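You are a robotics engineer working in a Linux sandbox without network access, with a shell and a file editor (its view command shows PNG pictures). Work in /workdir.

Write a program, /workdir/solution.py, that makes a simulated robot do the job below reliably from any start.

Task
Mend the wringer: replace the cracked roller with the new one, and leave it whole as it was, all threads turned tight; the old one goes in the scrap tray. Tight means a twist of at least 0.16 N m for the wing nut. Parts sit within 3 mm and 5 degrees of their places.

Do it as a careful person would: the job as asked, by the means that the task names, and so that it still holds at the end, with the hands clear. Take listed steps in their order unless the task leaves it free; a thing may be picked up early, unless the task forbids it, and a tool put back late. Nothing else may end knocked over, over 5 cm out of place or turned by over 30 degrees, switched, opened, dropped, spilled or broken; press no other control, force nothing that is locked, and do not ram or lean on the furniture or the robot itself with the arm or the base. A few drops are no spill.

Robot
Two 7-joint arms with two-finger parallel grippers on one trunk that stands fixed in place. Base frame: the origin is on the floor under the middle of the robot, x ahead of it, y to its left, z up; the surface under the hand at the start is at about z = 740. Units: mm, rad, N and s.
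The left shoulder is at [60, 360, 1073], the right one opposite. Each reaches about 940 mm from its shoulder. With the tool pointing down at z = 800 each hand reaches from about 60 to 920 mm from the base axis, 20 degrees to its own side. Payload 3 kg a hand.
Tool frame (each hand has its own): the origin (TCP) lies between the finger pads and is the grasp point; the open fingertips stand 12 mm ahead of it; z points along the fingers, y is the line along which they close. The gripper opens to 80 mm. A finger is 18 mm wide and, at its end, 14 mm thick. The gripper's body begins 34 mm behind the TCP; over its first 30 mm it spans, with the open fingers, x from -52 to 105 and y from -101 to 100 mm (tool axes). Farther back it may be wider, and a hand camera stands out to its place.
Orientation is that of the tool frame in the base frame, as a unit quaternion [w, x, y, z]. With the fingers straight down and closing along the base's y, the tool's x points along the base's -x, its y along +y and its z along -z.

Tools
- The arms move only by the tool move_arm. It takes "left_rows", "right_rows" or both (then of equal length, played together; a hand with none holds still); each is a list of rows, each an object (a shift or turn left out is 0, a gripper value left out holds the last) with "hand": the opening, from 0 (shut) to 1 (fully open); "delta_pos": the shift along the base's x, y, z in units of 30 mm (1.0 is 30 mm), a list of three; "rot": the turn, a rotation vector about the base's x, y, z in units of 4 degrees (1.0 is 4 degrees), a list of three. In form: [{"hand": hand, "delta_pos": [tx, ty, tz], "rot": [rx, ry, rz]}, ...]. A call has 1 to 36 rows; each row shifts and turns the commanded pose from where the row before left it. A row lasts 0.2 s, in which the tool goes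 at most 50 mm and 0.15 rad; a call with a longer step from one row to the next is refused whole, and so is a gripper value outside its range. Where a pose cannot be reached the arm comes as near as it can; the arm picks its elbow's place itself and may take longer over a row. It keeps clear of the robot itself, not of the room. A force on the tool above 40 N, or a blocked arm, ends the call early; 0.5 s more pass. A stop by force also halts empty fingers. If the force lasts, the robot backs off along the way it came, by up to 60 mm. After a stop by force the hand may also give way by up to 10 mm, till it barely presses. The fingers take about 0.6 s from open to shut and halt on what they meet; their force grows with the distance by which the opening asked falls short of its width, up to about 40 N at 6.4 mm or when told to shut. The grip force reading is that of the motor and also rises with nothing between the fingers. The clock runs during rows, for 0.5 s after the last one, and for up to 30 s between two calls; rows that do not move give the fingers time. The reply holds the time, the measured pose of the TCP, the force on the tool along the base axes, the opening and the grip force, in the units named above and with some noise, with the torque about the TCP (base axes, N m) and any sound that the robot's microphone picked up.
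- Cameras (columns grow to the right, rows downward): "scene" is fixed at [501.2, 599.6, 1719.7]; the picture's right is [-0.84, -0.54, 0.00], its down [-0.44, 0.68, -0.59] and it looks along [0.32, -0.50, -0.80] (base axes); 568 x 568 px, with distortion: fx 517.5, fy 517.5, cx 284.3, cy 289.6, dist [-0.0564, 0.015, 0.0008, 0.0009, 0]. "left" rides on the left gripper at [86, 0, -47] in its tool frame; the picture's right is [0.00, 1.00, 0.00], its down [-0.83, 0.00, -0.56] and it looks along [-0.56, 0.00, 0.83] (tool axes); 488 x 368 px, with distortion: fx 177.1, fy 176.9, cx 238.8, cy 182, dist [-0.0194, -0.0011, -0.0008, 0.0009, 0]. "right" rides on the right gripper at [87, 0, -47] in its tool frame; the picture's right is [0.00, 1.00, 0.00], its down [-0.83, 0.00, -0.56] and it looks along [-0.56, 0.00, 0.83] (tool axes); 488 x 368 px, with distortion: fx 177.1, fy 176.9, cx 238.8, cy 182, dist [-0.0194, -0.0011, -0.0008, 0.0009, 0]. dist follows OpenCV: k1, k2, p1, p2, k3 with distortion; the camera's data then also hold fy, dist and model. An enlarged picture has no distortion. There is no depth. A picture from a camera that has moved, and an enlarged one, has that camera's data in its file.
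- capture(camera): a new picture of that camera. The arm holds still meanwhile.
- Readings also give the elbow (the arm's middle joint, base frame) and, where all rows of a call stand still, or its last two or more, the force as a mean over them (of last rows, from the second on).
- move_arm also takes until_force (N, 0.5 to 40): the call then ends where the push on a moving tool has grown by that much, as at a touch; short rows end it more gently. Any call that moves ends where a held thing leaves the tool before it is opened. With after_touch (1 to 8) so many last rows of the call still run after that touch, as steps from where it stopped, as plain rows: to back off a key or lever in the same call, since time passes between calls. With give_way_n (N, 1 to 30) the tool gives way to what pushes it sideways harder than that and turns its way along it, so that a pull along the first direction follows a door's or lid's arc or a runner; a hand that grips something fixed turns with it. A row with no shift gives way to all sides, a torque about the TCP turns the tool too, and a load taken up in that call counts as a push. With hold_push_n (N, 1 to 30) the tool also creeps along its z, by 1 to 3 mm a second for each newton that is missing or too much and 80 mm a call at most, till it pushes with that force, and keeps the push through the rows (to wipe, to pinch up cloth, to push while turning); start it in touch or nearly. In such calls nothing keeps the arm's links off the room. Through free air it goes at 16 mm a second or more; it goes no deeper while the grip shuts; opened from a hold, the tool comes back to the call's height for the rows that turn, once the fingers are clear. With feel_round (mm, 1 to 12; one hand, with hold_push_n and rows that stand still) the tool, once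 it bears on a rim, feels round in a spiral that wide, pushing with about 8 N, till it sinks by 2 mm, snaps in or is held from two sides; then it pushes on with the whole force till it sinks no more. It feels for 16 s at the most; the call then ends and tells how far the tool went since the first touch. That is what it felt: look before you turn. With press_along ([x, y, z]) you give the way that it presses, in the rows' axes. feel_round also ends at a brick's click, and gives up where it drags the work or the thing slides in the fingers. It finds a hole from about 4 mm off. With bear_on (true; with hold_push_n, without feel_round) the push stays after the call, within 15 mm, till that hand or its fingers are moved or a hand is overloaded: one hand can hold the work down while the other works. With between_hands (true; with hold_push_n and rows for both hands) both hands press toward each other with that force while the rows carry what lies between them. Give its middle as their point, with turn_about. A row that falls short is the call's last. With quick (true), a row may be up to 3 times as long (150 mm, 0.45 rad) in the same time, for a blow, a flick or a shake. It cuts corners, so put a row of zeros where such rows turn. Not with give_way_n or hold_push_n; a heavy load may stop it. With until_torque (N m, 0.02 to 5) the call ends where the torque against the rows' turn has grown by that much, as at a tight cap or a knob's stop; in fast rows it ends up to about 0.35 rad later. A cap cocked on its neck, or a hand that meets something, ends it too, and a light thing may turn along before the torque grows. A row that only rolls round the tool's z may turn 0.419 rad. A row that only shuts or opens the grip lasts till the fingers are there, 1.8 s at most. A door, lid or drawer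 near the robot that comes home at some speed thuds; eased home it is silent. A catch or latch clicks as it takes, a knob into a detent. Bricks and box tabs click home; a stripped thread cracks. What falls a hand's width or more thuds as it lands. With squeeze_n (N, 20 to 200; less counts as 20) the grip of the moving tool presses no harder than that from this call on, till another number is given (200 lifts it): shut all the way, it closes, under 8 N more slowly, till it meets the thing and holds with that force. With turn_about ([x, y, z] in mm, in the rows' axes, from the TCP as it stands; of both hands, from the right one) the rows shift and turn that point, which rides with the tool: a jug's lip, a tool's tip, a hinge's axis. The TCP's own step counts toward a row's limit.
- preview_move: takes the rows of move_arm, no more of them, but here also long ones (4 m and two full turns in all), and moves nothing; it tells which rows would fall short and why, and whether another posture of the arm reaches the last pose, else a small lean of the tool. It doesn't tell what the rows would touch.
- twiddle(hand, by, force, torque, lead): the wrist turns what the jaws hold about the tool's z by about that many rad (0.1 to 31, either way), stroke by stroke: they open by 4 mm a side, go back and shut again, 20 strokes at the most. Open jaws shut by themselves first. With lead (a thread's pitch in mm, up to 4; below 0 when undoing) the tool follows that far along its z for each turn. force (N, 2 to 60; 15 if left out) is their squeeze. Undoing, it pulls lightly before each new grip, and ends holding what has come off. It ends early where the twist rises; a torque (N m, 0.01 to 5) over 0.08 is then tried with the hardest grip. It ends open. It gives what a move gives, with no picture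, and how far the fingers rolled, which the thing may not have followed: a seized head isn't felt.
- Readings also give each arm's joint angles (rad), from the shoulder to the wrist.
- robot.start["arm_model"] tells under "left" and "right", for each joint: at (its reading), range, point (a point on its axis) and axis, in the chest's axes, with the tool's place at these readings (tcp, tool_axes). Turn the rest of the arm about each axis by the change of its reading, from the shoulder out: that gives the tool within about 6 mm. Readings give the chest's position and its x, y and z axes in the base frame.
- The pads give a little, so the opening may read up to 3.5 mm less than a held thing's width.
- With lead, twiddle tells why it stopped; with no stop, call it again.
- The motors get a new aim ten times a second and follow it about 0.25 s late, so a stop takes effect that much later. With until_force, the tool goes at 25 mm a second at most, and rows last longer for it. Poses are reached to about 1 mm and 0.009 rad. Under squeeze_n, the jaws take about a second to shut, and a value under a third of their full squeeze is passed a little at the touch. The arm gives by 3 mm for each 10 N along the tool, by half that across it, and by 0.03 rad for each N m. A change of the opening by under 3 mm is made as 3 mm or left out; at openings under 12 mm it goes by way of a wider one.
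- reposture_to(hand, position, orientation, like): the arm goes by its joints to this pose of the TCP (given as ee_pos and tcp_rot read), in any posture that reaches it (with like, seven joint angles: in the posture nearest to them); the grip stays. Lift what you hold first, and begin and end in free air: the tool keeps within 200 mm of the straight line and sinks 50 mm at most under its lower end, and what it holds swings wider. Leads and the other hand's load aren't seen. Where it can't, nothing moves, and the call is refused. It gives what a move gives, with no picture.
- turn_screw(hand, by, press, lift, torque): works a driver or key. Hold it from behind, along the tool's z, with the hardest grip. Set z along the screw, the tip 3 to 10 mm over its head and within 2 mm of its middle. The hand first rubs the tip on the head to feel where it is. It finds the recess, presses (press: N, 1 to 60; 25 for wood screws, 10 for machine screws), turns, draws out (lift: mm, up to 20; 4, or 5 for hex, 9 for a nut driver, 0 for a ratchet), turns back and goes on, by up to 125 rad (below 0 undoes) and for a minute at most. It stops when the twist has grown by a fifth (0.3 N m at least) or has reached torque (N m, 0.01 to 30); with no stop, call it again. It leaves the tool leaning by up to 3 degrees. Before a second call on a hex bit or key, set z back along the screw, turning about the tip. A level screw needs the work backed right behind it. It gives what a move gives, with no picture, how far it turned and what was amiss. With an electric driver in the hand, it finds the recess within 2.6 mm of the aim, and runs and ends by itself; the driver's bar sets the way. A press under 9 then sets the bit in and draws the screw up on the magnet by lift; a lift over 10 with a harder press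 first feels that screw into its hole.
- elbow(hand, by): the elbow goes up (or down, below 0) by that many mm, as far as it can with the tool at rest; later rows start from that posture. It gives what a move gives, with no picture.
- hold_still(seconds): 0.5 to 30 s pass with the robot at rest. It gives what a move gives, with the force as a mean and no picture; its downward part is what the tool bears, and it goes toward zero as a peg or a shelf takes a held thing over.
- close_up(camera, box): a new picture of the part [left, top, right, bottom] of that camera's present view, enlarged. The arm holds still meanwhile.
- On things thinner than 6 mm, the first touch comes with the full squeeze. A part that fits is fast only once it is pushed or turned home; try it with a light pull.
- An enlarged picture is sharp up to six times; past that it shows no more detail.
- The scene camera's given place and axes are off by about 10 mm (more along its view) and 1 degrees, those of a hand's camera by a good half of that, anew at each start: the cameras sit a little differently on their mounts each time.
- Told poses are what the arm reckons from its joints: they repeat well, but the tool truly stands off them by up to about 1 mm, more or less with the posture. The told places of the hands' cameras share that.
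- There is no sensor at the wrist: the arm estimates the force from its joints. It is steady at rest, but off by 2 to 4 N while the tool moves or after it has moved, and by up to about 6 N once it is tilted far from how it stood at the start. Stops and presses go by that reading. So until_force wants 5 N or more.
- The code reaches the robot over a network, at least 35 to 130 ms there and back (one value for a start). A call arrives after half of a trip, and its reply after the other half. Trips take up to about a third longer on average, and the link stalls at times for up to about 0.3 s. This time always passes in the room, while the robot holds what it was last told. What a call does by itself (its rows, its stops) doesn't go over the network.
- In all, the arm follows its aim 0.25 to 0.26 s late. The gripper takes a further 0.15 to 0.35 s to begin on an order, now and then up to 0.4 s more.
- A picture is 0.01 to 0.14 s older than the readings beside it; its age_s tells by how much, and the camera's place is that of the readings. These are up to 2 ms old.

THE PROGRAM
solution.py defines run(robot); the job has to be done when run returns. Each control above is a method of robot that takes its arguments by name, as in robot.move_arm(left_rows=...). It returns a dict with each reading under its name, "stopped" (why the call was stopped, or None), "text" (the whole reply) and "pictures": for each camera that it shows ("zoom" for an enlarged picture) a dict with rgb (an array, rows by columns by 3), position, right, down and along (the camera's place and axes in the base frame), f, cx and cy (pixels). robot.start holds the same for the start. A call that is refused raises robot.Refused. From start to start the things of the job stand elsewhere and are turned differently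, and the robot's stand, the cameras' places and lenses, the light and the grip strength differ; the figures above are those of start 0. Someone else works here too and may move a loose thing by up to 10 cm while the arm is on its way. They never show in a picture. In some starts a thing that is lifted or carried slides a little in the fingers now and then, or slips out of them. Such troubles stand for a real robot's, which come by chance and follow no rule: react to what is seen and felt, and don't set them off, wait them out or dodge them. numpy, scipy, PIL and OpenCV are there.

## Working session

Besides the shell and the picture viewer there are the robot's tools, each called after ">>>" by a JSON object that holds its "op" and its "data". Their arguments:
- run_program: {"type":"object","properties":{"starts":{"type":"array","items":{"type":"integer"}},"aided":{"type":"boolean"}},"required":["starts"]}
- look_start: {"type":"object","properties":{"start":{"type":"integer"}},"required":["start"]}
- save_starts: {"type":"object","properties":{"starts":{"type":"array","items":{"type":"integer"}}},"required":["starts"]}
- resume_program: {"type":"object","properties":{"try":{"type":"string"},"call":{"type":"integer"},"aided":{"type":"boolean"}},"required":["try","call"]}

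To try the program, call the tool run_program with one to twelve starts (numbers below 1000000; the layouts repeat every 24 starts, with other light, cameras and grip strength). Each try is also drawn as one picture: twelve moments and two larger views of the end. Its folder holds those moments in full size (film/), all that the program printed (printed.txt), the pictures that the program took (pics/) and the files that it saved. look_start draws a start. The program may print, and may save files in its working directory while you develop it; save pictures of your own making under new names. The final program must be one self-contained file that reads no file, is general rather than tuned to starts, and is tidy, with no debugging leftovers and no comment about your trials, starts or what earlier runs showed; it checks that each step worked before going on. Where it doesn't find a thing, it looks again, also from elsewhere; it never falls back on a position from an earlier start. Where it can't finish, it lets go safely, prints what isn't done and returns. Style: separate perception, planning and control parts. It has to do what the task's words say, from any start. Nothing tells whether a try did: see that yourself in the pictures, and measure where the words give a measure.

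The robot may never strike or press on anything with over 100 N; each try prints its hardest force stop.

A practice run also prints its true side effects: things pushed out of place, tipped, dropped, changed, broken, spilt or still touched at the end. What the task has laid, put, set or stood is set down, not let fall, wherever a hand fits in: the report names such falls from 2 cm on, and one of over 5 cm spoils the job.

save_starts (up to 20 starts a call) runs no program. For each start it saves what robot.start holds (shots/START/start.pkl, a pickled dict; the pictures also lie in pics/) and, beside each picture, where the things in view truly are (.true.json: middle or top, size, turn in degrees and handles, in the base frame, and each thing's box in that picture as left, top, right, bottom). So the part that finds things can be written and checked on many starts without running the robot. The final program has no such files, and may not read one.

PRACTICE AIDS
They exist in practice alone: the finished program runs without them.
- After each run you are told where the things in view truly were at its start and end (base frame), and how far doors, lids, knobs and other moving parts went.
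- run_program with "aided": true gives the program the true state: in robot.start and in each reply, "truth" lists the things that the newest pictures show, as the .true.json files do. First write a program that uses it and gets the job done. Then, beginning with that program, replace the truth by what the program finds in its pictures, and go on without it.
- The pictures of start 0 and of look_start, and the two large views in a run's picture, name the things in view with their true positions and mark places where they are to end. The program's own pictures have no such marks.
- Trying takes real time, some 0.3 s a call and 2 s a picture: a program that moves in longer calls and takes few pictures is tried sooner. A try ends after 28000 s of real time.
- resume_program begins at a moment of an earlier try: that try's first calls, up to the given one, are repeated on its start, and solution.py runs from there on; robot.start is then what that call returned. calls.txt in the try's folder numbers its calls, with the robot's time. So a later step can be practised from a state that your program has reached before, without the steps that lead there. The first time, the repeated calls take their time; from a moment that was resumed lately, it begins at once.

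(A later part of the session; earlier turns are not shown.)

```bash
cd /workdir; sed -n 1,360p src/6_job.py
```

```text
# ======================================================================================
# The job
# ======================================================================================

ATTEMPTS = 10
TIGHT_TORQUE = 0.5
NUT_OPENING = 54

# How far a pose may be off: in mm along a part, across it and upward, and in degrees about these
SPOTTED = (7, 7, 2), (1, 2, 5)
SIGHTED = (4, 4, 4), (4, 3, 3)
KNOWN = (3, 3, 0.5), (0.4, 0.4, 2)
KNOWN_BUT_LEVEL = (3, 3, 2), (1, 1.5, 2)
SEATED = (1, 1, 0.3), (0.3, 0.2, 0.4)


class Job:
    def __init__(self, tools):
        self.robot, self.world = Robot(tools), World()
        team = []
        team += [Planner(arm.reach, self.world, team) for arm in self.robot.arms]
        self.planners = dict(zip(self.robot.arms, team))
        self.studs = {}
        self.misses = []

    def steps(self):
        world = self.world
        return [("find the wringer", self.survey, None),
                *((f"take off the {part.name}", self.take_off, part) for part in world.built_in[:4]),
                ("put the cracked roller in the scrap tray", self.scrap, world.old_roller),
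                *((f"fit the {part.name}", self.fit, part) for part in (world.new_roller, world.yoke, world.bar)),
                *((f"screw on the {nut.name}", self.screw_on, nut) for nut in world.nuts),
                *((f"tighten the {nut.name}", self.tighten, nut) for nut in (*world.nuts, world.nuts[0])),
                ("check the work", self.check, None)]

    def run(self):
        steps = self.steps()
        for index, (name, step, part) in enumerate(steps):
            try:
                self.persist(name, step, part)
            except Failure as failure:
                self.let_go()
                print(f"Stopped: {failure}. Not done: {'; '.join(name for name, *_ in steps[index:])}.")
                return
        print("The wringer is mended.")

    def persist(self, name, step, part):
        self.misses = []
        for _ in range(ATTEMPTS):
            try:
                return step(part) if part else step()
            except Setback as setback:
                print(f"Setback ({name}): {setback}.")
                for arm in self.robot.arms:
                    self.back_off(arm)
        raise Failure(f"could not {name}")

    def back_off(self, arm):
        for _ in range(2):
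            try:
                if not arm.load and arm.gap < 50:
                    arm.open(NUT_OPENING)
                if arm.pose[2, 3] < self.world.table_height + 230:
                    arm.move(raised(arm.aim, 30) if arm.load else backed(arm.aim, 45), step=15)
                return
            except Setback as setback:
                print(f"Setback (backing off): {setback}.")

    def let_go(self):
        for arm in sorted(self.robot.arms, key=lambda arm: arm.load is not None):
            try:
                if arm.load:
                    self.park(arm)
                self.send_home(arm)
            except (Setback, Failure) as trouble:
                print(f"The {arm.name} hand could not withdraw: {trouble}.")

    # Moving about

    def nearest_arm(self, place):
        return min(self.robot.arms, key=lambda arm: np.linalg.norm(place - arm.reach.shoulder))

    def surroundings(self, arm):
        """What moves with a hand, and what it has to keep clear of."""
        movers = [(arm.hand().shape, IDENTITY)] + ([(arm.load.shape, arm.grip)] if arm.load else [])
        return movers, [*self.world.things(arm.load), self.robot.other(arm).hand()]

    def way_to(self, arm, target):
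        planner, trip = self.planners[arm], (arm.aim, target, *self.surroundings(arm))
        return (arm.load and planner.carrying_route(*trip, arm.load)) or planner.route(*trip)

    def travel(self, arm, target):
        stops = self.way_to(arm, target)
        if stops is None:
            raise Setback(f"no clear way for the {arm.name} hand")
        arm.move(*stops, step=25 if arm.load else 42)

    def send_home(self, arm):
        if separation(arm.pose, arm.reach.home) > 10:
            self.travel(arm, arm.reach.home)

    def view_from(self, arm, target, wish, points=None):
        """Brings the camera to look at a point; None if it cannot get there."""
        barred = []
        for _ in range(6):
            tool = self.planners[arm].viewpoint(arm.camera, target, wish, *self.surroundings(arm), barred)
            if tool is None:
                break
            stops = self.way_to(arm, tool)
            if stops and arm.can_follow(stops):
                arm.move(*stops, step=25 if arm.load else 42)
                return arm.look(points)
            barred.append(tool)
        return None

    # Finding things

    def survey(self):
        world, wringer = self.world, Thing(self.world.whole_wringer(), None)
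        wide = self.first_look(wringer)
        world.set_wringer(wringer.pose)
        found = []
        for arm in self.robot.arms:
            self.calibrate_camera(arm, wringer)
            found.append(wringer.pose)
            self.send_home(arm)
            wide.append(arm.look())
        world.set_wringer(blend(*found, 0.5))
        world.table = TableTop(wide, world.frame)
        for part in (world.new_roller, world.tray, world.rack):
            fits = [self.fit_spotted(view, part, place_of(view.pose) + 150 * X, 380) for view in wide]
            pose, quality = max(fits, key=lambda fit: fit[1])
            if quality > GOOD_SUPPORT + 0.1:
                part.pose = pose
        for part in (world.new_roller, world.tray):
            if part.pose is None:
                self.search(part)
        world.kept_free = self.planners[self.nearest_arm(place_of(world.new_roller.pose))].regrasp_places()

    def first_look(self, wringer):
        """Looks from high up till the wringer is found; gives the pictures."""
        views = []
        for x, y, tilt in ((610, 280, 8), (560, 200, 0), (640, 380, 12)):
            for arm in self.robot.arms:
                arm.move(shift(x, arm.reach.side * y, 1130) @ turn(Y, tilt) @ DOWN)
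                views.append(arm.look())
            guesses = spot_wringer(views) + spot_wringer([*views, self.robot.scene()])
            fits = [best_fit([view], wringer.shape, guesses, freedom((12, 15, 8), (0.5, 0.5, 2.5)))
                    for view in views[-2:]]
            pose, quality = max(fits, key=lambda fit: fit[1])
            if quality > GOOD_SUPPORT + 0.05:
                wringer.pose = shift(*pose[:2, 3], TABLE_HEIGHT) @ turn(Z, heading(pose))
                return views
        raise Failure("the wringer is nowhere in sight")

    def calibrate_camera(self, arm, wringer):
        side, views = arm.reach.side, []
        self.send_home(self.robot.other(arm))
        for azimuth, dip, along in ((50, 56, 115), (0, 34, -20), (-20, 62, 115), (-90, 38, 115),
                                    (-130, 66, 20), (-175, 56, 115)):
            target = transform(wringer.pose, (side * along, 0, 130))
            near = wringer.points()[np.linalg.norm(wringer.points() - target, axis=1) < 170]
            views.append(self.view_from(arm, target, (side * azimuth, dip, 220), near))
        if calibrate([view for view in views if view], wringer, arm.lens.mount) < 0.7:
            raise Setback(f"the {arm.name} camera does not agree with itself")

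    def fit_spotted(self, view, part, centre, radius):
        scenery = self.world.things(part)
        places = spot(view, part.kind, centre, radius, self.world.table_height, scenery)
        guesses = [place @ part.shape.resting(0) for place in places if self.world.table.margin(place_of(place)) > -80]
        return best_fit([view], part.outline, guesses, freedom(*SPOTTED), scenery)

    def match(self, views, part, guesses, doubt):
        """The best fit of a part from some guesses, and its support."""
        leeway = level_freedom(guesses[0], *doubt)
        if part.kind is NUT:
            leeway[5] = 10
        return best_fit(views, part.outline, guesses, leeway, self.world.things(part))

    def refit(self, views, part, guesses, doubt):
        """Takes a part's pose from views, if its outline is there; tells whether it was."""
        pose, quality = self.match(views, part, guesses, doubt)
        if quality > GOOD_SUPPORT:
            part.pose, part.lost = pose, False
        return quality > GOOD_SUPPORT

    def confirm(self, arm, part):
        """Looks whether a part is still about where it was, and refines its pose."""
        guesses, doubt = [part.pose], KNOWN
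        if self.world.is_seated(part):
            doubt = SEATED
        elif part.kind.round:
            guesses, doubt = [part.pose, raised(part.pose, RACK.patch[2])], KNOWN_BUT_LEVEL
        part.lost = not self.refit([arm.look(part.points())], part, guesses, doubt)
        return not part.lost

    def search(self, part):
        """Looks for a part round its last place, and then all over the table."""
        world = self.world
        places = [place_of(world.frame.pose) + (-40, y, 0) for y in (330, -330, 0)]
        if part.pose is not None:
            places = 2 * [np.r_[part.pose[:2, 3], world.table_height]] + places
        for place, azimuth in zip(2 * places, itertools.cycle((0, -80))):
            arm = self.nearest_arm(place)
            if not self.robot.other(arm).load:
                self.send_home(self.robot.other(arm))
            view = self.view_from(arm, place, (arm.reach.side * azimuth, 64, 330))
            fits = self.sightings(arm, view, part, place) if view else []
            if any(self.verify(arm, part, *fit) for fit in fits[:2]):
                return
        raise Failure(f"the {part.name} is nowhere in sight")

    def sightings(self, arm, view, part, place):
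        """The poses that a part may have in a view, each with an enlarged picture, the likeliest first."""
        world, kind = self.world, part.kind
        headings = range(0, 360, 30) if kind is NUT else (0, 180)
        places = [where for floor in world.floors(part)
                  for where in spot(view, kind, place, 260, floor, world.things(part), count=4)
                  if floor == world.table_height or world.bar.distance(place_of(where)) < 8]
        candidates = [[[where @ turn(Z, angle) @ kind.shape.resting(roll) for angle in headings if roll or angle < 180]
                       for roll in kind.rests] for where in places]
        if part.seat is not None and part.pose is not None and separation(world.seat_of(part), part.pose) < 200:
            candidates.append([[pose] for pose in world.perches(part)])
        fits = []
        for attitudes in candidates:
            close = arm.look(Thing(part.shape, attitudes[-1][0]).points())
            pose, quality = max((self.match([close], part, guesses, SPOTTED) for guesses in attitudes),
                                key=lambda fit: fit[1])
            fits.append((quality, pose, close))
        return [(pose, close) for quality, pose, close in sorted(fits, key=lambda fit: -fit[0])
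                if quality > GOOD_SUPPORT and world.can_rest(part, pose)]

    def verify(self, arm, part, pose, first):
        """Looks at a sighting from another side too; tells whether the part is there."""
        world = self.world
        azimuth = tool_yaw(arm.pose) + arm.reach.side * (70 if arm.reach.twist(arm.pose) < 0 else -70)
        second = self.view_from(arm, place_of(pose), (azimuth, 58, 160 + part.shape.radius),
                                Thing(part.shape, pose).points())
        pose, quality = self.match([first, second] if second else [first], part, [pose], SIGHTED)
        if quality < GOOD_SUPPORT or not world.can_rest(part, pose):
            return False
        part.pose, part.lost = pose, False
        if world.is_seated(part) and part.kind is not NUT:
            part.pose = world.seat_of(part)
        elif -6 < part.bottom() - world.table_height < 2:
            part.pose = raised(pose, world.table_height - part.bottom())
        return True

    def revisit(self, *parts):
        """Looks from above whether parts still lie where they did, and searches for those that do not."""
        place = place_of(parts[0].pose)
        arm = self.nearest_arm(place)
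        self.send_home(self.robot.other(arm))
        view = self.view_from(arm, place, (0, 64, 260), parts[0].points())
        for part in parts:
            if not (view and self.refit([view], part, [part.pose], KNOWN)):
                self.search(part)

    # Picking and placing

    def holder(self, part):
        return next((arm for arm in self.robot.arms if arm.load is part), None)

    def tidy_up(self):
        """Sets down what the hands hold, and finds what is lost."""
        for arm in self.robot.arms:
            if arm.load:
                self.park(arm)
        for part in self.world.parts:
            if part.lost:
                self.search(part)

    def make_room(self, part):
        """Moves a neighbour away from a part that no hand can get at."""
        for other in self.world.neighbours(part):
            if any(planner.grasp(other, False)[0] < np.inf for planner in self.planners.values()):
                return self.park(self.pick(other, to_deliver=False), [(part, 105)])
        part.lost = True
        raise Setback(f"no hand can take the {part.name} as it lies")

    def approach(self, part, to_deliver):
        """Brings the better hand over a part, and looks; gives the arm and its hold."""
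        for _ in range(4):
            self.tidy_up()
            plans = {arm: self.planners[arm].grasp(part, to_deliver, self.misses) for arm in self.robot.arms}
            arm = min(plans, key=lambda arm: plans[arm][0] + 0.05 * abs(part.pose[1, 3] - arm.reach.shoulder[1]))
            cost, hold, pose = plans[arm]
            if cost == np.inf:
                self.make_room(part)
                continue
            self.send_home(self.robot.other(arm))
            arm.open(hold.opening)
            self.travel(arm, backed(pose @ hold.pose, LOOK_BACK))
            part.pose = pose
            if self.confirm(arm, part) and separation(part.pose, pose) < 6:
                if hold.low:
                    part.pose = shift(*part.pose[:2, 3] - pose[:2, 3]) @ pose
                return arm, hold
        raise Setback(f"the {part.name} does not stay where it is seen")

    def close_on(self, arm, part, tool, width, low=False):
        """Brings the open hand round a part, and grips it. Fingers that go low feel for the face beneath."""
        play = arm.hand().shape.bottom(tool) - (part.bottom() if low else self.world.table_height)
        arm.move(backed(tool, 32), step=15)
        if arm.feel(raised(tool, -play - 3.5) if play < 2 else tool):
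            if arm.pose[2, 3] > tool[2, 3] + 3:
                self.misses.append(tool)
                raise Setback(f"the fingers met something beside the {part.name}")
            arm.move(shift(*tool[:2, 3] - arm.aim[:2, 3], -0.3 if low else 0.8) @ arm.aim)
        if not arm.close(width, gently=low):
            part.lost = True
            raise Setback(f"the fingers missed the {part.name}")

    @staticmethod
    def bear_on(arm, part, tool):
        """Presses the shut fingers on the top of a part."""
        arm.move(backed(tool, 20), step=15)
        if not arm.feel(raised(tool, -14)):
            part.lost = True
            raise Setback(f"the fingers missed the {part.name}")
        arm.play([raised(arm.aim, -2.5)])

    def slide_clear(self, arm, part, hold):
        """Slides a part along the table, to where it can be gripped well."""
        planner, tool = self.planners[arm], part.pose @ hold.pose
        way = planner.slide(part, tool, hold.opening, planner.clear_slides(part))[1]
        if way is None:
            return
        if hold.width:
            self.close_on(arm, part, tool, hold.width)
            arm.play([raised(arm.aim, 1)])
        else:
            self.bear_on(arm, part, tool)
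        start, part.lost = place_of(arm.pose), True
        arm.feel(shift(*way) @ arm.aim, 12 if hold.width else 22)
        part.pose = shift(*(place_of(arm.pose) - start)[:2]) @ part.pose
        self.release(arm)
        self.confirm(arm, part)

    def pick(self, part, to_deliver):
        """Takes a part and lifts it clear; gives the arm that holds it."""
        for _ in range(4):
            arm, hold = self.approach(part, to_deliver)
            if hold.lifts:
                break
            self.slide_clear(arm, part, hold)
        else:
            raise Setback(f"the {part.name} does not come clear")
        self.close_on(arm, part, part.pose @ hold.pose, hold.width, hold.low)
        arm.load, arm.hold, arm.grip = part, hold, inverse(arm.pose) @ part.pose
        arm.grip[1, 3] = inverse(hold.pose)[1, 3]
        height = 25 if self.world.is_aside(part) else part.kind.entry + 18
        if arm.feel(raised(arm.aim, height), 25):
            arm.open(hold.opening)
            part.lost = True
            raise Setback(f"the {part.name} is stuck")
        self.inspect_grip(arm)
        return arm
```

```bash
cd /workdir; sed -n 361,680p src/6_job.py
```

```text
    def inspect_grip(self, arm):
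        """Measures how the load lies in the fingers; tells whether it could be made out."""
        part = arm.load
        view = arm.look(part.points())
        tool = view.told @ inverse(arm.told_camera)
        part.pose = tool @ arm.grip
        if part.kind is NUT:
            guesses = [part.pose @ turn(Z, angle) for angle in (0, 25, -25)]
            leeway = freedom((1.5, 1, 2), (2, 4, 10))
        else:
            guesses = [tool @ turn(Y, angle) @ arm.grip for angle in (0, 6, -6, 14, -14)]
            leeway = freedom((0.1, 0.5, 2), (0.5, 3, 0.5))
        pose, quality = best_fit([view], part.shape, guesses, leeway, self.world.things(part))
        if quality < GOOD_SUPPORT:
            return False
        if part.kind is not NUT:
            pose = pose @ shift((inverse(pose) @ tool)[0, 3] - inverse(arm.grip)[0, 3])
        change = to_twist(inverse(part.pose) @ pose)
        if part.kind is NUT or abs(change[2]) > 2 or abs(change[4]) > 2:
            part.pose, arm.grip = pose, inverse(tool) @ pose
        return True

    def hover(self, arm, goal, height):
        """Carries the load to a height above a goal; tells whether it is seen to lie well in the fingers."""
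        self.travel(arm, raised(goal, height) @ inverse(arm.grip))
        seen = self.inspect_grip(arm)
        arm.move(raised(goal, height) @ inverse(arm.grip), step=15)
        return seen

    def lower(self, arm, goal, force=7.0):
        """Lowers the load till it bears on something; gives its height above the goal."""
        if not arm.feel(raised(goal, -10) @ inverse(arm.grip), force):
            return -np.inf
        return arm.load.pose[2, 3] - goal[2, 3]

    @staticmethod
    def release(arm):
        """Lets go and withdraws. A part that was turned over is left slowly and sideways, lest it tip back."""
        turned_over = arm.load and arm.hold.overturns
        arm.open(round(arm.gap + 12))
        if turned_over:
            across, _, along = arm.aim[:3, :3].T
            arm.move(shift(*-15 * unit(along + 0.8 * across[2] * across)) @ arm.aim, step=3)
        arm.move(backed(arm.aim, 25), backed(arm.aim, LOOK_BACK), step=20)

    def park(self, arm, avoid=()):
        """Sets the load down on the table, upright if the hand allows it."""
        part, planner, opening = arm.load, self.planners[arm], round(arm.gap + 12)
        goal = planner.parking(part, arm.grip, opening, avoid)[1]
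        if goal is None:
            raise Failure(f"no room on the table for the {part.name}")
        self.hover(arm, goal, 30)
        if self.lower(arm, goal) > 8:
            elsewhere = planner.parking(part, arm.grip, opening, [*avoid, (Thing(part.shape, goal), 0)])[1]
            if elsewhere is not None:
                goal = elsewhere
                arm.rise(30)
                self.hover(arm, goal, 30)
                self.lower(arm, goal)
        if arm.hold.low:
            arm.rise(0.8)
        self.release(arm)
        place = shift(*part.pose[:2, 3], self.world.table_height) @ turn(Z, heading(goal))
        part.pose = place @ part.shape.resting(landing(part.kind, goal)[0])
        if (slant(goal) > 5 and not part.kind.round) or not self.confirm(arm, part):
            part.lost = True
            self.search(part)

    def fetch(self, part):
        """Gets a part into a hand that can take it where it is to go; gives that arm and the goal."""
        for _ in range(8):
            arm = self.holder(part) or self.pick(part, to_deliver=True)
            goal = self.planners[arm].arrival(part, arm.grip)[1] if arm.hold.delivers else None
            if goal is not None:
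                return arm, goal
            self.park(arm)
        raise Failure(f"no grip on the {part.name} will do")

    def give_up_grip(self, arm, reason):
        self.park(arm)
        raise Setback(reason)

    # The steps

    def take_off(self, part):
        if part.lost:
            self.search(part)
        if self.holder(part):
            self.park(self.holder(part))
        elif part.kind is NUT and self.world.on_stud(part):
            self.park(self.unscrew(part))
        elif not self.world.is_aside(part):
            self.park(self.pick(part, to_deliver=False))

    def scrap(self, roller):
        world, tray = self.world, self.world.tray
        if roller.lost:
            self.search(roller)
        if not self.holder(roller):
            self.revisit(tray)
            if world.in_tray(roller):
                return
        arm, goal = self.fetch(roller)
        self.send_home(self.robot.other(arm))
        self.hover(arm, goal, 40)
        in_tray = inverse(tray.pose) @ goal
        if not self.confirm(arm, tray):
            self.search(tray)
            raise Setback("the tray was not under the cracked roller")
        goal = tray.pose @ in_tray
        arm.move(raised(goal, 34) @ inverse(arm.grip), step=15)
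        if self.lower(arm, goal) > 14:
            arm.rise(30)
            self.give_up_grip(arm, "the cracked roller came down on the tray's rim")
        self.release(arm)
        for part in (roller, tray):
            if not self.confirm(arm, part):
                self.search(part)
        if not world.in_tray(roller):
            raise Setback("the cracked roller is not in the tray")

    def sight(self, watcher, part, wishes, leeway):
        """Measures from one end of the wringer how a part stands to it; tells whether both were seen."""
        frame, side, views = self.world.frame, watcher.reach.side, []
        target = transform(frame.pose, (side * 112, 0, 160))
        near = transform(frame.pose, [(side * x, y, z) for x in (30, 160) for y in (-40, 40) for z in (80, 215)])
        for azimuth, dip in wishes:
            view = self.view_from(watcher, target, (heading(frame.pose) - 90 + side * azimuth, dip, 210), near)
            if view:
                view.mount = Mount(view.mount.pose)
                views.append(view)
        if not views:
            return False
        others = self.world.things(part, frame)
        align(views, [frame], {view.mount: freedom(1.5, 0.2) for view in views}, 2, [part, *others])
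        pose, quality = best_fit(views, part.shape, [part.pose], leeway, [frame, *others])
        if min(quality, support(views, [frame], [part, *others])) < GOOD_SUPPORT:
            return False
        part.pose = pose
        return True

    def fit(self, part):
        if part.lost:
            self.search(part)
        if not self.holder(part) and self.world.is_seated(part):
            return
        arm, goal = self.fetch(part)
        watcher, wishes = self.robot.other(arm), ((-85, 40), (-25, 36))
        self.hover(arm, goal, part.kind.entry + 18)
        if not self.sight(watcher, part, wishes, freedom((3, 0.8, 1.5), (0.3, 1, 0.25))):
            self.send_home(watcher)
            self.give_up_grip(arm, f"the {part.name} cannot be made out over the wringer")
        arm.grip = inverse(arm.pose) @ part.pose
        self.insert(arm, goal)
        part.lost = not self.sight(watcher, part, wishes[::-1], freedom(2, (0.5, 1, 0.5)))
        if part.lost or not self.world.is_seated(part):
            raise Setback(f"the {part.name} does not sit in its place")

    def insert(self, arm, goal):
        """Lowers the load into its seat; where it catches on a rim, tries again a little to the side."""
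        part, entry = arm.load, arm.load.kind.entry
        for x, y in ((0, 0), (0.8, 0), (-0.8, 0), (0, 0.8), (0, -0.8), (1.5, 0), (-1.5, 0)):
            aim = shift(*self.world.frame.pose[:3, :3] @ (x, y, 0)) @ goal
            arm.move(raised(aim, entry + 4) @ inverse(arm.grip), step=15)
            height = self.lower(arm, aim)
            if 2.5 < height < entry - 20:
                height = self.lower(arm, aim, 10)
            if height < 2.5:
                return self.release(arm)
            arm.rise(entry + 6 - height)
        raise Setback(f"the {part.name} does not go in")

    # Wing nuts

    def nut_arm(self, nut):
        return next(arm for arm in self.robot.arms if self.planners[arm].serves(nut))

    def nut_height(self, nut):
        return nut.pose[2, 3] - self.world.seat_of(nut)[2, 3]

    def nut_grasp(self, nut, twist):
        """The upright tool pose with this twist on a nut's stud, its fingertips just over the bar."""
        place = shift(*nut.pose[:2, 3], self.world.seat_of(nut)[2, 3] + 3.5)
        return self.nut_arm(nut).reach.twisted(place @ DOWN, twist)

    def take_hold(self, nut, way):
        """Measures a nut on its stud from two sides and grips it for turning one way (1 undoes).

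        Gives the angle of the first stroke.
        """
        arm = self.nut_arm(nut)
        sense = way * arm.reach.side
        self.send_home(self.robot.other(arm))
        arm.open(NUT_OPENING)
        self.travel(arm, raised(self.nut_grasp(nut, 90 * sense), 55))
        views = [arm.look(nut.points())]
        arm.roll(-180 * way)
        views.append(arm.look(nut.points()))
        guesses = [nut.pose @ turn(Z, angle) for angle in range(0, 180, 30)]
        if not self.refit(views, nut, guesses, ((1, 1, 2), (0.3, 0.3, 10))):
            nut.lost = True
            raise Setback(f"the {nut.name} is not seen on its stud")
        self.studs.setdefault(nut, place_of(nut.pose))
        stroke = 50 + (way * (tool_yaw(self.nut_grasp(nut, 90 * sense)) - heading(nut.pose)) - 50) % 180
        self.close_on(arm, nut, self.nut_grasp(nut, (90 - stroke) * sense), NUT.width)
        return stroke

    def stroke(self, nut, angle, step=23.0, **until):
        """Turns the gripped nut along its thread; tells whether the torque in `until` ended that."""
        arm = self.nut_arm(nut)
        start = arm.reach.twist(arm.pose)
        stopped = arm.roll(angle, THREAD_PITCH, step, **until)
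        turned = arm.reach.side * (arm.reach.twist(arm.pose) - start)
        nut.pose = nut.pose @ turn(Z, turned) @ shift(z=THREAD_PITCH * turned / 360)
        return stopped

    def regrip(self, nut, way):
        """Opens, goes back half a turn and grips again."""
        arm = self.nut_arm(nut)
        arm.open(NUT_OPENING)
        arm.roll(-180 * way)
        arm.play([self.nut_grasp(nut, -90 * way * arm.reach.side)])
        if not arm.close(NUT.width):
            nut.lost = True
            raise Setback(f"the fingers missed the {nut.name}")

    def lifts_off(self, nut):
        """Tugs at a gripped nut that may be past the end of its thread; if it comes, the hand carries it."""
        arm = self.nut_arm(nut)
        grip = inverse(arm.pose) @ nut.pose
        if self.nut_height(nut) < NUT.entry - 1.5 or arm.is_anchored():
            return False
        arm.load, arm.hold, arm.grip = nut, Hold(0, inverse(grip), NUT.width, delivers=True), grip
        arm.rise(25)
        self.inspect_grip(arm)
        return True

    def unscrew(self, nut):
        """Undoes a nut till it comes off; gives the arm that holds it."""
        angle = self.take_hold(nut, 1)
        if not self.lifts_off(nut):
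            self.stroke(nut, angle)
            while not self.lifts_off(nut):
                if self.nut_height(nut) > NUT.entry + 3:
                    raise Setback(f"the {nut.name} does not come off")
                self.regrip(nut, 1)
                self.stroke(nut, 180)
        return self.nut_arm(nut)

    def start_thread(self, nut):
        """Sets a nut on the tip of its stud and turns it till the thread has caught."""
        arm, _ = self.fetch(nut)
        stud = shift(*self.studs[nut][:2], self.world.seat_of(nut)[2, 3])
        goal = stud @ turn(Z, heading(arm.reach.twisted(stud @ DOWN, 135 * arm.reach.side) @ arm.grip))
        if not self.hover(arm, goal, NUT.entry + 18):
            self.give_up_grip(arm, f"the {nut.name} does not lie well in the fingers")
        if abs(self.lower(arm, goal, 6) - NUT.entry) > 3:
            raise Setback(f"the {nut.name} is not on the tip of its stud")
        touch = raised(goal, nut.pose[2, 3] - goal[2, 3] - 0.6)
        arm.play([touch @ turn(Z, angle) @ shift(z=THREAD_PITCH * angle / 360) @ inverse(arm.grip)
                  for angle in np.linspace(0, -270, 35)])
        if not arm.is_anchored():
            raise Setback(f"the thread of the {nut.name} did not catch")
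        nut.pose = shift(*stud[:2, 3], nut.pose[2, 3]) @ turn(Z, heading(nut.pose))
        arm.open(NUT_OPENING)
        arm.rise(40)

    def screw_on(self, nut):
        """Runs a nut down its stud, almost to the bar."""
        if nut.lost:
            self.search(nut)
        if self.holder(nut) or not self.world.on_stud(nut):
            self.start_thread(nut)
        arm, angle = self.nut_arm(nut), self.take_hold(nut, -1)
        while not self.stroke(nut, -angle, until_torque=TIGHT_TORQUE) and self.nut_height(nut) > 2.6:
            self.regrip(nut, -1)
            angle = 180
        anchored = arm.is_anchored()
        arm.open(NUT_OPENING)
        arm.rise(40)
        if not anchored:
            nut.lost = True
            raise Setback(f"the {nut.name} is not on its thread")

    def tighten(self, nut):
        """Turns a nut till it resists, and then on by small steps till the twist is there at rest."""
        arm, angle = self.nut_arm(nut), self.take_hold(nut, -1)
        slack = arm.twist_felt()
        while not self.stroke(nut, -angle, 5, until_torque=TIGHT_TORQUE) and self.nut_height(nut) > -3:
            self.regrip(nut, -1)
            angle = 180
        for _ in range(20):
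            twist = arm.twist_felt() - slack
            if twist > TIGHT_TORQUE:
                break
            self.stroke(nut, -2)
        arm.open(NUT_OPENING)
        arm.rise(55)
        if self.nut_height(nut) > 1.8 or twist <= TIGHT_TORQUE:
            raise Setback(f"the {nut.name} is not tight yet")

    def check(self):
        """Takes a last look at the tray and withdraws."""
        roller = self.world.old_roller
        if not (roller.lost or self.holder(roller)):
            self.revisit(self.world.tray, roller)
        if roller.lost or self.holder(roller) or not self.world.in_tray(roller):
            self.scrap(roller)
        for arm in self.robot.arms:
            self.send_home(arm)


def run(robot):
    Job(robot).run()
```

```bash
cd /workdir; cat build.py harness.py exp1.py ed.py; cat lg2.py; ls runs | tail -30
```

```text
import sys,glob
s=''.join(open(f).read() for f in sorted(glob.glob('/workdir/src/[0-9]*.py')))
a=sys.argv[1:]
if a[:1]!=['final']:
    h=open('/workdir/harness.py').read()
    for x in a:
        k,v=x.split('=')
        if k=='resume':
            d,n=v.split(':'); h=h.replace('RESUME=None',f'RESUME=({d!r},{n})')
            import pickle; print('resume at call',pickle.load(open(f'/workdir/runs/{d}/state{n}.pkl','rb'))['calls'])
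        if k in('seq','drill'): h=h.replace(k.upper()+'=None',f'{k.upper()}=[{v}]')
        if k=='stop': h=h.replace('STOP=None',f'STOP={v}')
    s+=h
open('/workdir/solution.py','w').write(s); compile(s,'solution.py','exec'); print(len(s.split('\n')),'lines')


# ---- development harness (not part of the final program) ----
import sys, pickle, time, traceback, os
from PIL import Image
np.set_printoptions(precision=1,suppress=True,linewidth=200)
RESUME=None
_S={'calls':0,'pic':0,'truth':{}}
def _f(p): return f"[{p[0,3]:.1f} {p[1,3]:.1f} {p[2,3]:.1f}|{heading(p):.1f} p{np.degrees(np.arcsin(p[2,0])):.1f} r{np.degrees(np.arcsin(p[2,1])):.1f}]"
def _overlay(v,things,scenery):
    im=np.clip(np.exp(v.colours)-30,0,255).astype(np.uint8)
    for e in visible_edges([v],things,scenery):
        s=e.spreads(.3); o,c=e.match(s)
        for p,oo,cc,ss in zip(e.pixels,o,c,s):
            cv2.circle(im,tuple(map(int,np.round(p*16))),12,(0,255,255) if cc>0 and abs(oo)<ss else (255,0,255),-1,cv2.LINE_AA,4)
    return im[::-1,::-1]
_call=Robot.call
def _logcall(self,tool,**a):
    r=_call(self,tool,**a); _S['calls']+=1
    for t in r.get('truth') or []: _S['truth'].setdefault(t['name'],{})[t['centre'][1]>_S.get('y0',0) if t['name']=='wing nut' else 0]=t
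    if tool=='move_arm':
        h='left' if 'left_rows' in a else 'right'; arm=getattr(self,h); ex=''
        for ln in r['text'].split('\n'):
            if 'sound' in ln or 'heard' in ln or 'reach' in ln: ex+=' !!'+ln[:110]
        print(f"  .{_S['calls']} t{r['time_s']:.0f} {h[0]} n{len(a[h+'_rows'])} {place_of(arm.pose)} y{tool_yaw(arm.pose):.1f} F{arm.reading('force')} Tz{arm.reading('ft_torque')[2]:.2f} g{arm.gap} j7={arm.reading('joint angles')[6]:.2f} {(r['stopped'] or '')[:150]}{ex}")
    if tool=='preview_move' and ('short' in r['text'] or _S.get('pv',0)<1): _S['pv']=1; print('  preview',[k for k in r if k!='text'],r['text'][:330].replace('\n',' '))
    if tool=='hold_still': print('  . still',r['left_ft_torque'][2],r['right_ft_torque'][2])
    return r
Robot.call=_logcall
_bf=best_fit
def best_fit(views,shape,guesses,leeway,scenery=()):
    t0=time.process_time(); p,q=_bf(views,shape,guesses,leeway,scenery); _S['pic']+=1; n=_S['pic']
    name={id(k.rim or k.shape):nm for nm,k in (('roller',NEW_ROLLER),('yoke',YOKE),('bar',BAR),('nut',NUT),('tray',TRAY),('rack',RACK))}.get(id(shape),'wringer')
    who=sys._getframe(1).f_code.co_name; who=sys._getframe(3).f_code.co_name if who=='match' else who
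    if p is not None:
        print(f"  fit{n} {who} {name} q={q:.2f} {_f(p)} from {_f(guesses[0])} n{len(guesses)} {time.process_time()-t0:.1f}s")
        if who not in('calibrate','fit_spotted','first_look') or q<0.6 and name=='wringer':
            Image.fromarray(np.concatenate([_overlay(v,[Thing(shape,p)],scenery) for v in views],1)).save(f'fit{n}.jpg',quality=90)
            def light(v):
                w=object.__new__(View); w.__dict__.update(v.__dict__); w.colours=v.colours.astype(np.float16); w.hands=[(t.shape.prisms,t.pose) for t in v.hands]; w.mount=v.mount.pose; return w.__dict__
            pickle.dump(([light(v) for v in views],name,guesses,leeway,[(t.shape.prisms,t.pose) for t in scenery],p,q),open(f'fit{n}.pkl','wb'))
    return p,q
_cal=calibrate
def calibrate(views,wringer,mount):
    q=_cal(views,wringer,mount); print(f'CAL q={q:.2f}',_f(wringer.pose),np.round(to_twist(mount.pose),2).tolist()); return q
def _state(job):
    w=job.world
    return dict(calls=_S['calls'],poses=[t.pose for t in _all(w)],table=w.table and w.table.__dict__,mounts=[a.lens.mount.pose for a in job.robot.arms],
                studs=[job.studs.get(n) for n in w.nuts],start=_S['start'],kept=w.kept_free)
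def _all(w): return [w.frame,*w.built_in,w.new_roller,w.tray,w.rack,w.crank]
_persist=Job.persist
def _logpersist(self,name,step,part):
    k=_S['k']=_S.get('k',-1)+1
    if RESUME and k<RESUME[1]: return
    if STOP and k>=STOP: return
    print(f"STEP {k} {name} call {_S['calls']} t={self.robot.readings['time_s']}")
    if k: pickle.dump(_state(self),open(f'state{k}.pkl','wb'))
    _persist(self,name,step,part)
    _S['y0']=self.world.frame.pose[1,3]
    if part is not None:
        nm='wing nut' if part.kind is NUT else part.name
        print('   done',_f(part.pose),'truth',[(t['centre'],t['yaw'],t['tilt']) for t in _S['truth'].get(nm,{}).values()])
Job.persist=_logpersist
STOP=None
SEQ=None
DRILL=None
_steps=Job.steps
def _seqsteps(self):
    s=_steps(self); return [s[k] for k in SEQ] if SEQ else s
Job.steps=_seqsteps
_play=Arm.play
def _trace(name):
    f=getattr(Job,name)
    def g(self,*a): print('TRACE',name,[getattr(x,'name',getattr(x,'width','')) for x in a]); return f(self,*a)
    setattr(Job,name,g)
for _n in('make_room','slide_clear'): _trace(_n)
def _drillplay(self,poses,**until):
    part=self.load
    if DRILL and part and len(poses)>4 and sys._getframe(2).f_code.co_name in('travel','view_from') and _S.get('dropped')!=_S['k']:
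        rng=_S.setdefault('rng',np.random.default_rng(int(abs(_S['start']['left_ee_pos'][0]*10+_S['start']['right_ee_pos'][1]*1e4))+DRILL[2]))
        if rng.random()<DRILL[part.kind is not NUT]/100:
            _S['dropped']=_S['k']; n=rng.integers(2,len(poses)-1)
            if DRILL[2]>=1000:
                want=_S['job'].world.frame.pose[0,3]-rng.uniform(70,105); d=[abs((p@self.grip)[0,3]-want)+max(abs((p@self.grip)[1,3]-_S['job'].world.frame.pose[1,3])-(200 if part.kind is NUT else 60),0) for p in poses[:-1]]; n=max(int(np.argmin(d))+1,2); n=min(n,len(poses)-1)
            _play(self,poses[:n]); print('DRILL drop',part.name,_f(part.pose))
            tw=poses[n]@turn(X,rng.uniform(-8,8))@turn(Y,rng.uniform(-8,8)) if part.kind is NUT else poses[n]
            rows=self.rows([poses[n-1],poses[n-1],poses[n-1],blend(poses[n-1],tw,.34),blend(poses[n-1],tw,.67),tw]); rows[self.name+'_rows'][0]['hand']=(self.gap+16)/80
            try: self.robot.call('move_arm',**rows)
            except Setback as e: print('drill',e)
            self.aim=self.pose; self.set_fingers(0); self.follow_load()
            poses=poses[n:]
    return _play(self,poses,**until)
Arm.play=_drillplay
def run(robot):
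    out=sys.stdout; sys.stdout=open('log.txt','w',buffering=1)
    try:
        if RESUME:
            st=pickle.load(open(f'/workdir/runs/{RESUME[0]}/state{RESUME[1]}.pkl','rb')); now=dict(robot.start)
            class P:
                start=st['start']
                def __getattr__(s,k): return getattr(robot,k)
            job=Job(P()); job.robot.readings.update(now); _S['calls']=st['calls']; _S['start']=st['start']
            for t,p in zip(_all(job.world),st['poses']): t.pose=p
            job.world.table=object.__new__(TableTop); job.world.table.__dict__.update(st['table'])
            for a,m in zip(job.robot.arms,st['mounts']): a.lens.mount.pose=m
            for a in job.robot.arms: a.aim=a.pose
            job.world.kept_free=st.get('kept',[])
            job.studs={n:s for n,s in zip(job.world.nuts,st['studs']) if s is not None}
        else:
            _S['start']=dict(robot.start); job=Job(robot)
        _S['job']=job; job.run()
    except Exception:
        traceback.print_exc(file=sys.stdout); print('CRASH')
    sys.stdout=out
    for ln in open('log.txt'):
        if ln.startswith(('Setback','Stopped','The ','CRASH','DRILL','TRACE')): print(ln.rstrip()[:200])
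import glob,pickle
s=''.join(open(f).read() for f in sorted(glob.glob('/workdir/src/[0-9]*.py')))
import sys
s+='''
np.set_printoptions(precision=1,suppress=True,linewidth=200)
def mk(robot,d,k):
    import pickle
    st=pickle.load(open(f'/workdir/runs/{d}/state{k}.pkl','rb')); now=dict(robot.start)
    class P:
        start=st['start']
        def __getattr__(s,k): return getattr(robot,k)
    job=Job(P()); job.robot.readings.update(now); w=job.world
    for t,p in zip([w.frame,*w.built_in,w.new_roller,w.tray,w.rack,w.crank],st['poses']): t.pose=p
    w.table=object.__new__(TableTop); w.table.__dict__.update(st['table'])
    for a,m in zip(job.robot.arms,st['mounts']): a.lens.mount.pose=m; a.aim=a.pose
    return job
def show(arm,what):
    t=[(x['name'],x['centre'],x.get('yaw'),x.get('tilt')) for x in arm.robot.readings.get('truth') or [] if x['name'] in WATCH]
    print(what,place_of(arm.pose),round(tool_yaw(arm.pose),1),round(tool_tilt(arm.pose),1),'F',arm.reading('force'),'Tz',arm.reading('ft_torque')[2],'g',arm.gap,t)
'''+open(sys.argv[1]).read()
open('/workdir/solution.py','w').write(s)
def sub(f,a,b):
    f={'1':'src/1_geometry.py','2':'src/2_parts.py','3':'src/3_perception.py','4':'src/4_planning.py','5':'src/5_control.py','6':'src/6_job.py'}.get(f,f)
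    s=open(f).read(); assert s.count(a)==1,(f,a,s.count(a)); open(f,'w').write(s.replace(a,b))
def between(f,a,b,new):
    f={'1':'src/1_geometry.py','2':'src/2_parts.py','3':'src/3_perception.py','4':'src/4_planning.py','5':'src/5_control.py','6':'src/6_job.py'}.get(f,f)
    s=open(f).read(); assert s.count(a)==1,(f,a,s.count(a)); i=s.index(a); j=s.index(b,i+1) if b else len(s); open(f,'w').write(s[:i]+new+s[j:])
import sys,re,subprocess
# compact: hides weak sightings
out=subprocess.run(['python3','lg.py',*sys.argv[1:]],capture_output=True,text=True).stdout
for ln in out.split('\n'):
    m=re.search(r'(sightings|fit_spotted) \w+ q=(\d\.\d+)',ln)
    if m and float(m.group(2))<0.52: continue
    ln=re.sub(r' j7=\S+','',ln); ln=re.sub(r' Tz\S+','',ln); ln=re.sub(r' n\d+ \d+\.\ds$','',ln); ln=re.sub(r'; the commanded.*?(!!|$)',r' \1',ln)
    print(ln[:170])
026_start26
026_start27
026_start28
026_start29
026_start30
026_start31
026_start32
026_start33
027_start33
028_start32
029_start29
030_start24
031_start74
031_start76
031_start82
031_start83
031_start85
031_start87
031_start88
031_start90
031_start91
031_start92
031_start94
031_start95
032_start24
033_start24
034_start24
034_start29
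034_start30
034_start83
```

```bash
cd /workdir; for s in 24 29 30 83; do echo == $s; grep -nE "^(STEP|Setback|Stopped|DRILL|TRACE|The )|verify" runs/034_start$s/log.txt | cut -c1-170 | tail -42; done
```

```text
== 24
1:STEP 0 find the wringer call 0 t=0.0
48:STEP 1 take off the left wing nut call 46 t=64.9
125:STEP 2 take off the right wing nut call 122 t=199.1
207:STEP 3 take off the pressure bar call 203 t=334.3
217:DRILL drop pressure bar [680.8 -1.1 908.3|90.0 p-0.1 r-0.2]
220:Setback (take off the pressure bar): the pressure bar slipped out of the fingers.
253:TRACE slide_clear ['right', 'pressure bar', 0]
278:STEP 4 take off the bearing yoke call 269 t=437.4
287:Setback (take off the bearing yoke): the bearing yoke slipped out of the fingers.
311:STEP 5 put the cracked roller in the scrap tray call 291 t=472.1
324:DRILL drop cracked roller [666.2 0.1 876.8|90.0 p0.0 r-12.2]
327:Setback (put the cracked roller in the scrap tray): the cracked roller slipped out of the fingers.
349:Setback (put the cracked roller in the scrap tray): the fingers missed the cracked roller.
365:TRACE make_room ['cracked roller']
416:TRACE make_room ['cracked roller']
428:Setback (put the cracked roller in the scrap tray): the right wing nut slipped out of the fingers.
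449:TRACE make_room ['cracked roller']
450:Setback (put the cracked roller in the scrap tray): no hand can take the cracked roller as it lies.
476:TRACE make_room ['cracked roller']
477:Setback (put the cracked roller in the scrap tray): no hand can take the cracked roller as it lies.
595:Stopped: the cracked roller is nowhere in sight. Not done: put the cracked roller in the scrap tray; fit the new roller; fit the bearing yoke; fit the pressure bar.
== 29
1:STEP 0 find the wringer call 0 t=0.0
48:STEP 1 take off the left wing nut call 46 t=68.6
120:Setback (take off the left wing nut): the left wing nut slipped out of the fingers.
145:STEP 2 take off the right wing nut call 131 t=216.8
220:Setback (take off the right wing nut): the right wing nut slipped out of the fingers.
245:STEP 3 take off the pressure bar call 219 t=369.3
262:STEP 4 take off the bearing yoke call 234 t=402.7
281:STEP 5 put the cracked roller in the scrap tray call 251 t=442.7
293:DRILL drop cracked roller [640.6 49.9 912.0|89.7 p-0.2 r-6.4]
296:Setback (put the cracked roller in the scrap tray): the cracked roller slipped out of the fingers.
321:Setback (put the cracked roller in the scrap tray): the fingers missed the cracked roller.
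359:STEP 6 fit the new roller call 327 t=579.1
373:DRILL drop new roller [651.6 51.4 914.8|89.8 p-0.1 r-0.0]
376:Setback (fit the new roller): the new roller slipped out of the fingers.
390:TRACE make_room ['new roller']
422:TRACE make_room ['new roller']
440:TRACE make_room ['new roller']
441:Setback (fit the new roller): no hand can take the new roller as it lies.
457:TRACE make_room ['new roller']
458:Setback (fit the new roller): no hand can take the new roller as it lies.
471:TRACE make_room ['new roller']
472:Setback (fit the new roller): no hand can take the new roller as it lies.
485:TRACE make_room ['new roller']
486:Setback (fit the new roller): no hand can take the new roller as it lies.
499:TRACE make_room ['new roller']
500:Setback (fit the new roller): no hand can take the new roller as it lies.
513:TRACE make_room ['new roller']
514:Setback (fit the new roller): no hand can take the new roller as it lies.
527:TRACE make_room ['new roller']
528:Setback (fit the new roller): no hand can take the new roller as it lies.
541:TRACE make_room ['new roller']
542:Setback (fit the new roller): no hand can take the new roller as it lies.
555:TRACE make_room ['new roller']
556:Setback (fit the new roller): no hand can take the new roller as it lies.
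559:Stopped: could not fit the new roller. Not done: fit the new roller; fit the bearing yoke; fit the pressure bar.
== 30
1:STEP 0 find the wringer call 0 t=0.0
48:STEP 1 take off the left wing nut call 46 t=65.0
121:Setback (take off the left wing nut): stopped in row 10 (left hand): the force on the tool passed its limit at 40 N (the readings are from after the stop); the comman
131:STEP 2 take off the right wing nut call 127 t=207.8
220:STEP 3 take off the pressure bar call 215 t=350.6
231:DRILL drop pressure bar [690.7 50.5 917.3|90.0 p0.1 r0.0]
234:Setback (take off the pressure bar): the pressure bar slipped out of the fingers.
250:STEP 4 take off the bearing yoke call 241 t=389.8
260:DRILL drop bearing yoke [700.4 50.0 921.0|90.0 p-0.1 r0.2]
263:Setback (take off the bearing yoke): the bearing yoke slipped out of the fingers.
286:STEP 5 put the cracked roller in the scrap tray call 265 t=426.9
299:DRILL drop cracked roller [680.8 49.6 904.8|89.9 p0.2 r-23.9]
302:Setback (put the cracked roller in the scrap tray): the cracked roller slipped out of the fingers.
322:TRACE make_room ['cracked roller']
352:Setback (put the cracked roller in the scrap tray): the left wing nut slipped out of the fingers.
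374:TRACE make_room ['cracked roller']
392:TRACE make_room ['cracked roller']
396:TRACE slide_clear ['right', 'pressure bar', 0]
421:TRACE make_room ['cracked roller']
432:Setback (put the cracked roller in the scrap tray): the bearing yoke slipped out of the fingers.
468:TRACE make_room ['cracked roller']
469:Setback (put the cracked roller in the scrap tray): no hand can take the cracked roller as it lies.
494:TRACE make_room ['cracked roller']
495:Setback (put the cracked roller in the scrap tray): no hand can take the cracked roller as it lies.
521:TRACE make_room ['cracked roller']
522:Setback (put the cracked roller in the scrap tray): no hand can take the cracked roller as it lies.
548:TRACE make_room ['cracked roller']
549:Setback (put the cracked roller in the scrap tray): no hand can take the cracked roller as it lies.
575:TRACE make_room ['cracked roller']
576:Setback (put the cracked roller in the scrap tray): no hand can take the cracked roller as it lies.
642:TRACE make_room ['cracked roller']
643:Setback (put the cracked roller in the scrap tray): no hand can take the cracked roller as it lies.
669:TRACE make_room ['cracked roller']
670:Setback (put the cracked roller in the scrap tray): no hand can take the cracked roller as it lies.
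673:Stopped: could not put the cracked roller in the scrap tray. Not done: put the cracked roller in the scrap tray; fit the new roller; fit the bearing yoke; fit the pre
== 83
1:STEP 0 find the wringer call 0 t=0.0
48:STEP 1 take off the left wing nut call 46 t=66.8
125:STEP 2 take off the right wing nut call 122 t=202.9
208:STEP 3 take off the pressure bar call 204 t=336.7
218:DRILL drop pressure bar [652.4 0.5 925.1|89.9 p-0.1 r0.0]
221:Setback (take off the pressure bar): the pressure bar slipped out of the fingers.
238:STEP 4 take off the bearing yoke call 230 t=373.8
249:DRILL drop bearing yoke [637.2 -0.2 887.2|90.0 p-0.1 r0.1]
252:Setback (take off the bearing yoke): the bearing yoke slipped out of the fingers.
275:STEP 5 put the cracked roller in the scrap tray call 255 t=414.1
287:DRILL drop cracked roller [628.7 -1.0 908.7|90.2 p2.5 r-0.0]
290:Setback (put the cracked roller in the scrap tray): the cracked roller slipped out of the fingers.
325:STEP 6 fit the new roller call 303 t=492.4
336:DRILL drop new roller [630.6 -0.1 906.9|89.8 p-0.1 r-0.0]
339:Setback (fit the new roller): the new roller slipped out of the fingers.
383:TRACE make_room ['new roller']
384:Setback (fit the new roller): no hand can take the new roller as it lies.
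393:TRACE make_room ['new roller']
394:Setback (fit the new roller): no hand can take the new roller as it lies.
403:TRACE make_room ['new roller']
404:Setback (fit the new roller): no hand can take the new roller as it lies.
413:TRACE make_room ['new roller']
414:Setback (fit the new roller): no hand can take the new roller as it lies.
440:TRACE make_room ['new roller']
441:Setback (fit the new roller): no hand can take the new roller as it lies.
450:TRACE make_room ['new roller']
451:Setback (fit the new roller): no hand can take the new roller as it lies.
460:TRACE make_room ['new roller']
461:Setback (fit the new roller): no hand can take the new roller as it lies.
470:TRACE make_room ['new roller']
471:Setback (fit the new roller): no hand can take the new roller as it lies.
502:Setback (fit the new roller): the fingers met something beside the new roller.
505:Stopped: could not fit the new roller. Not done: fit the new roller; fit the bearing yoke; fit the pressure bar.
```

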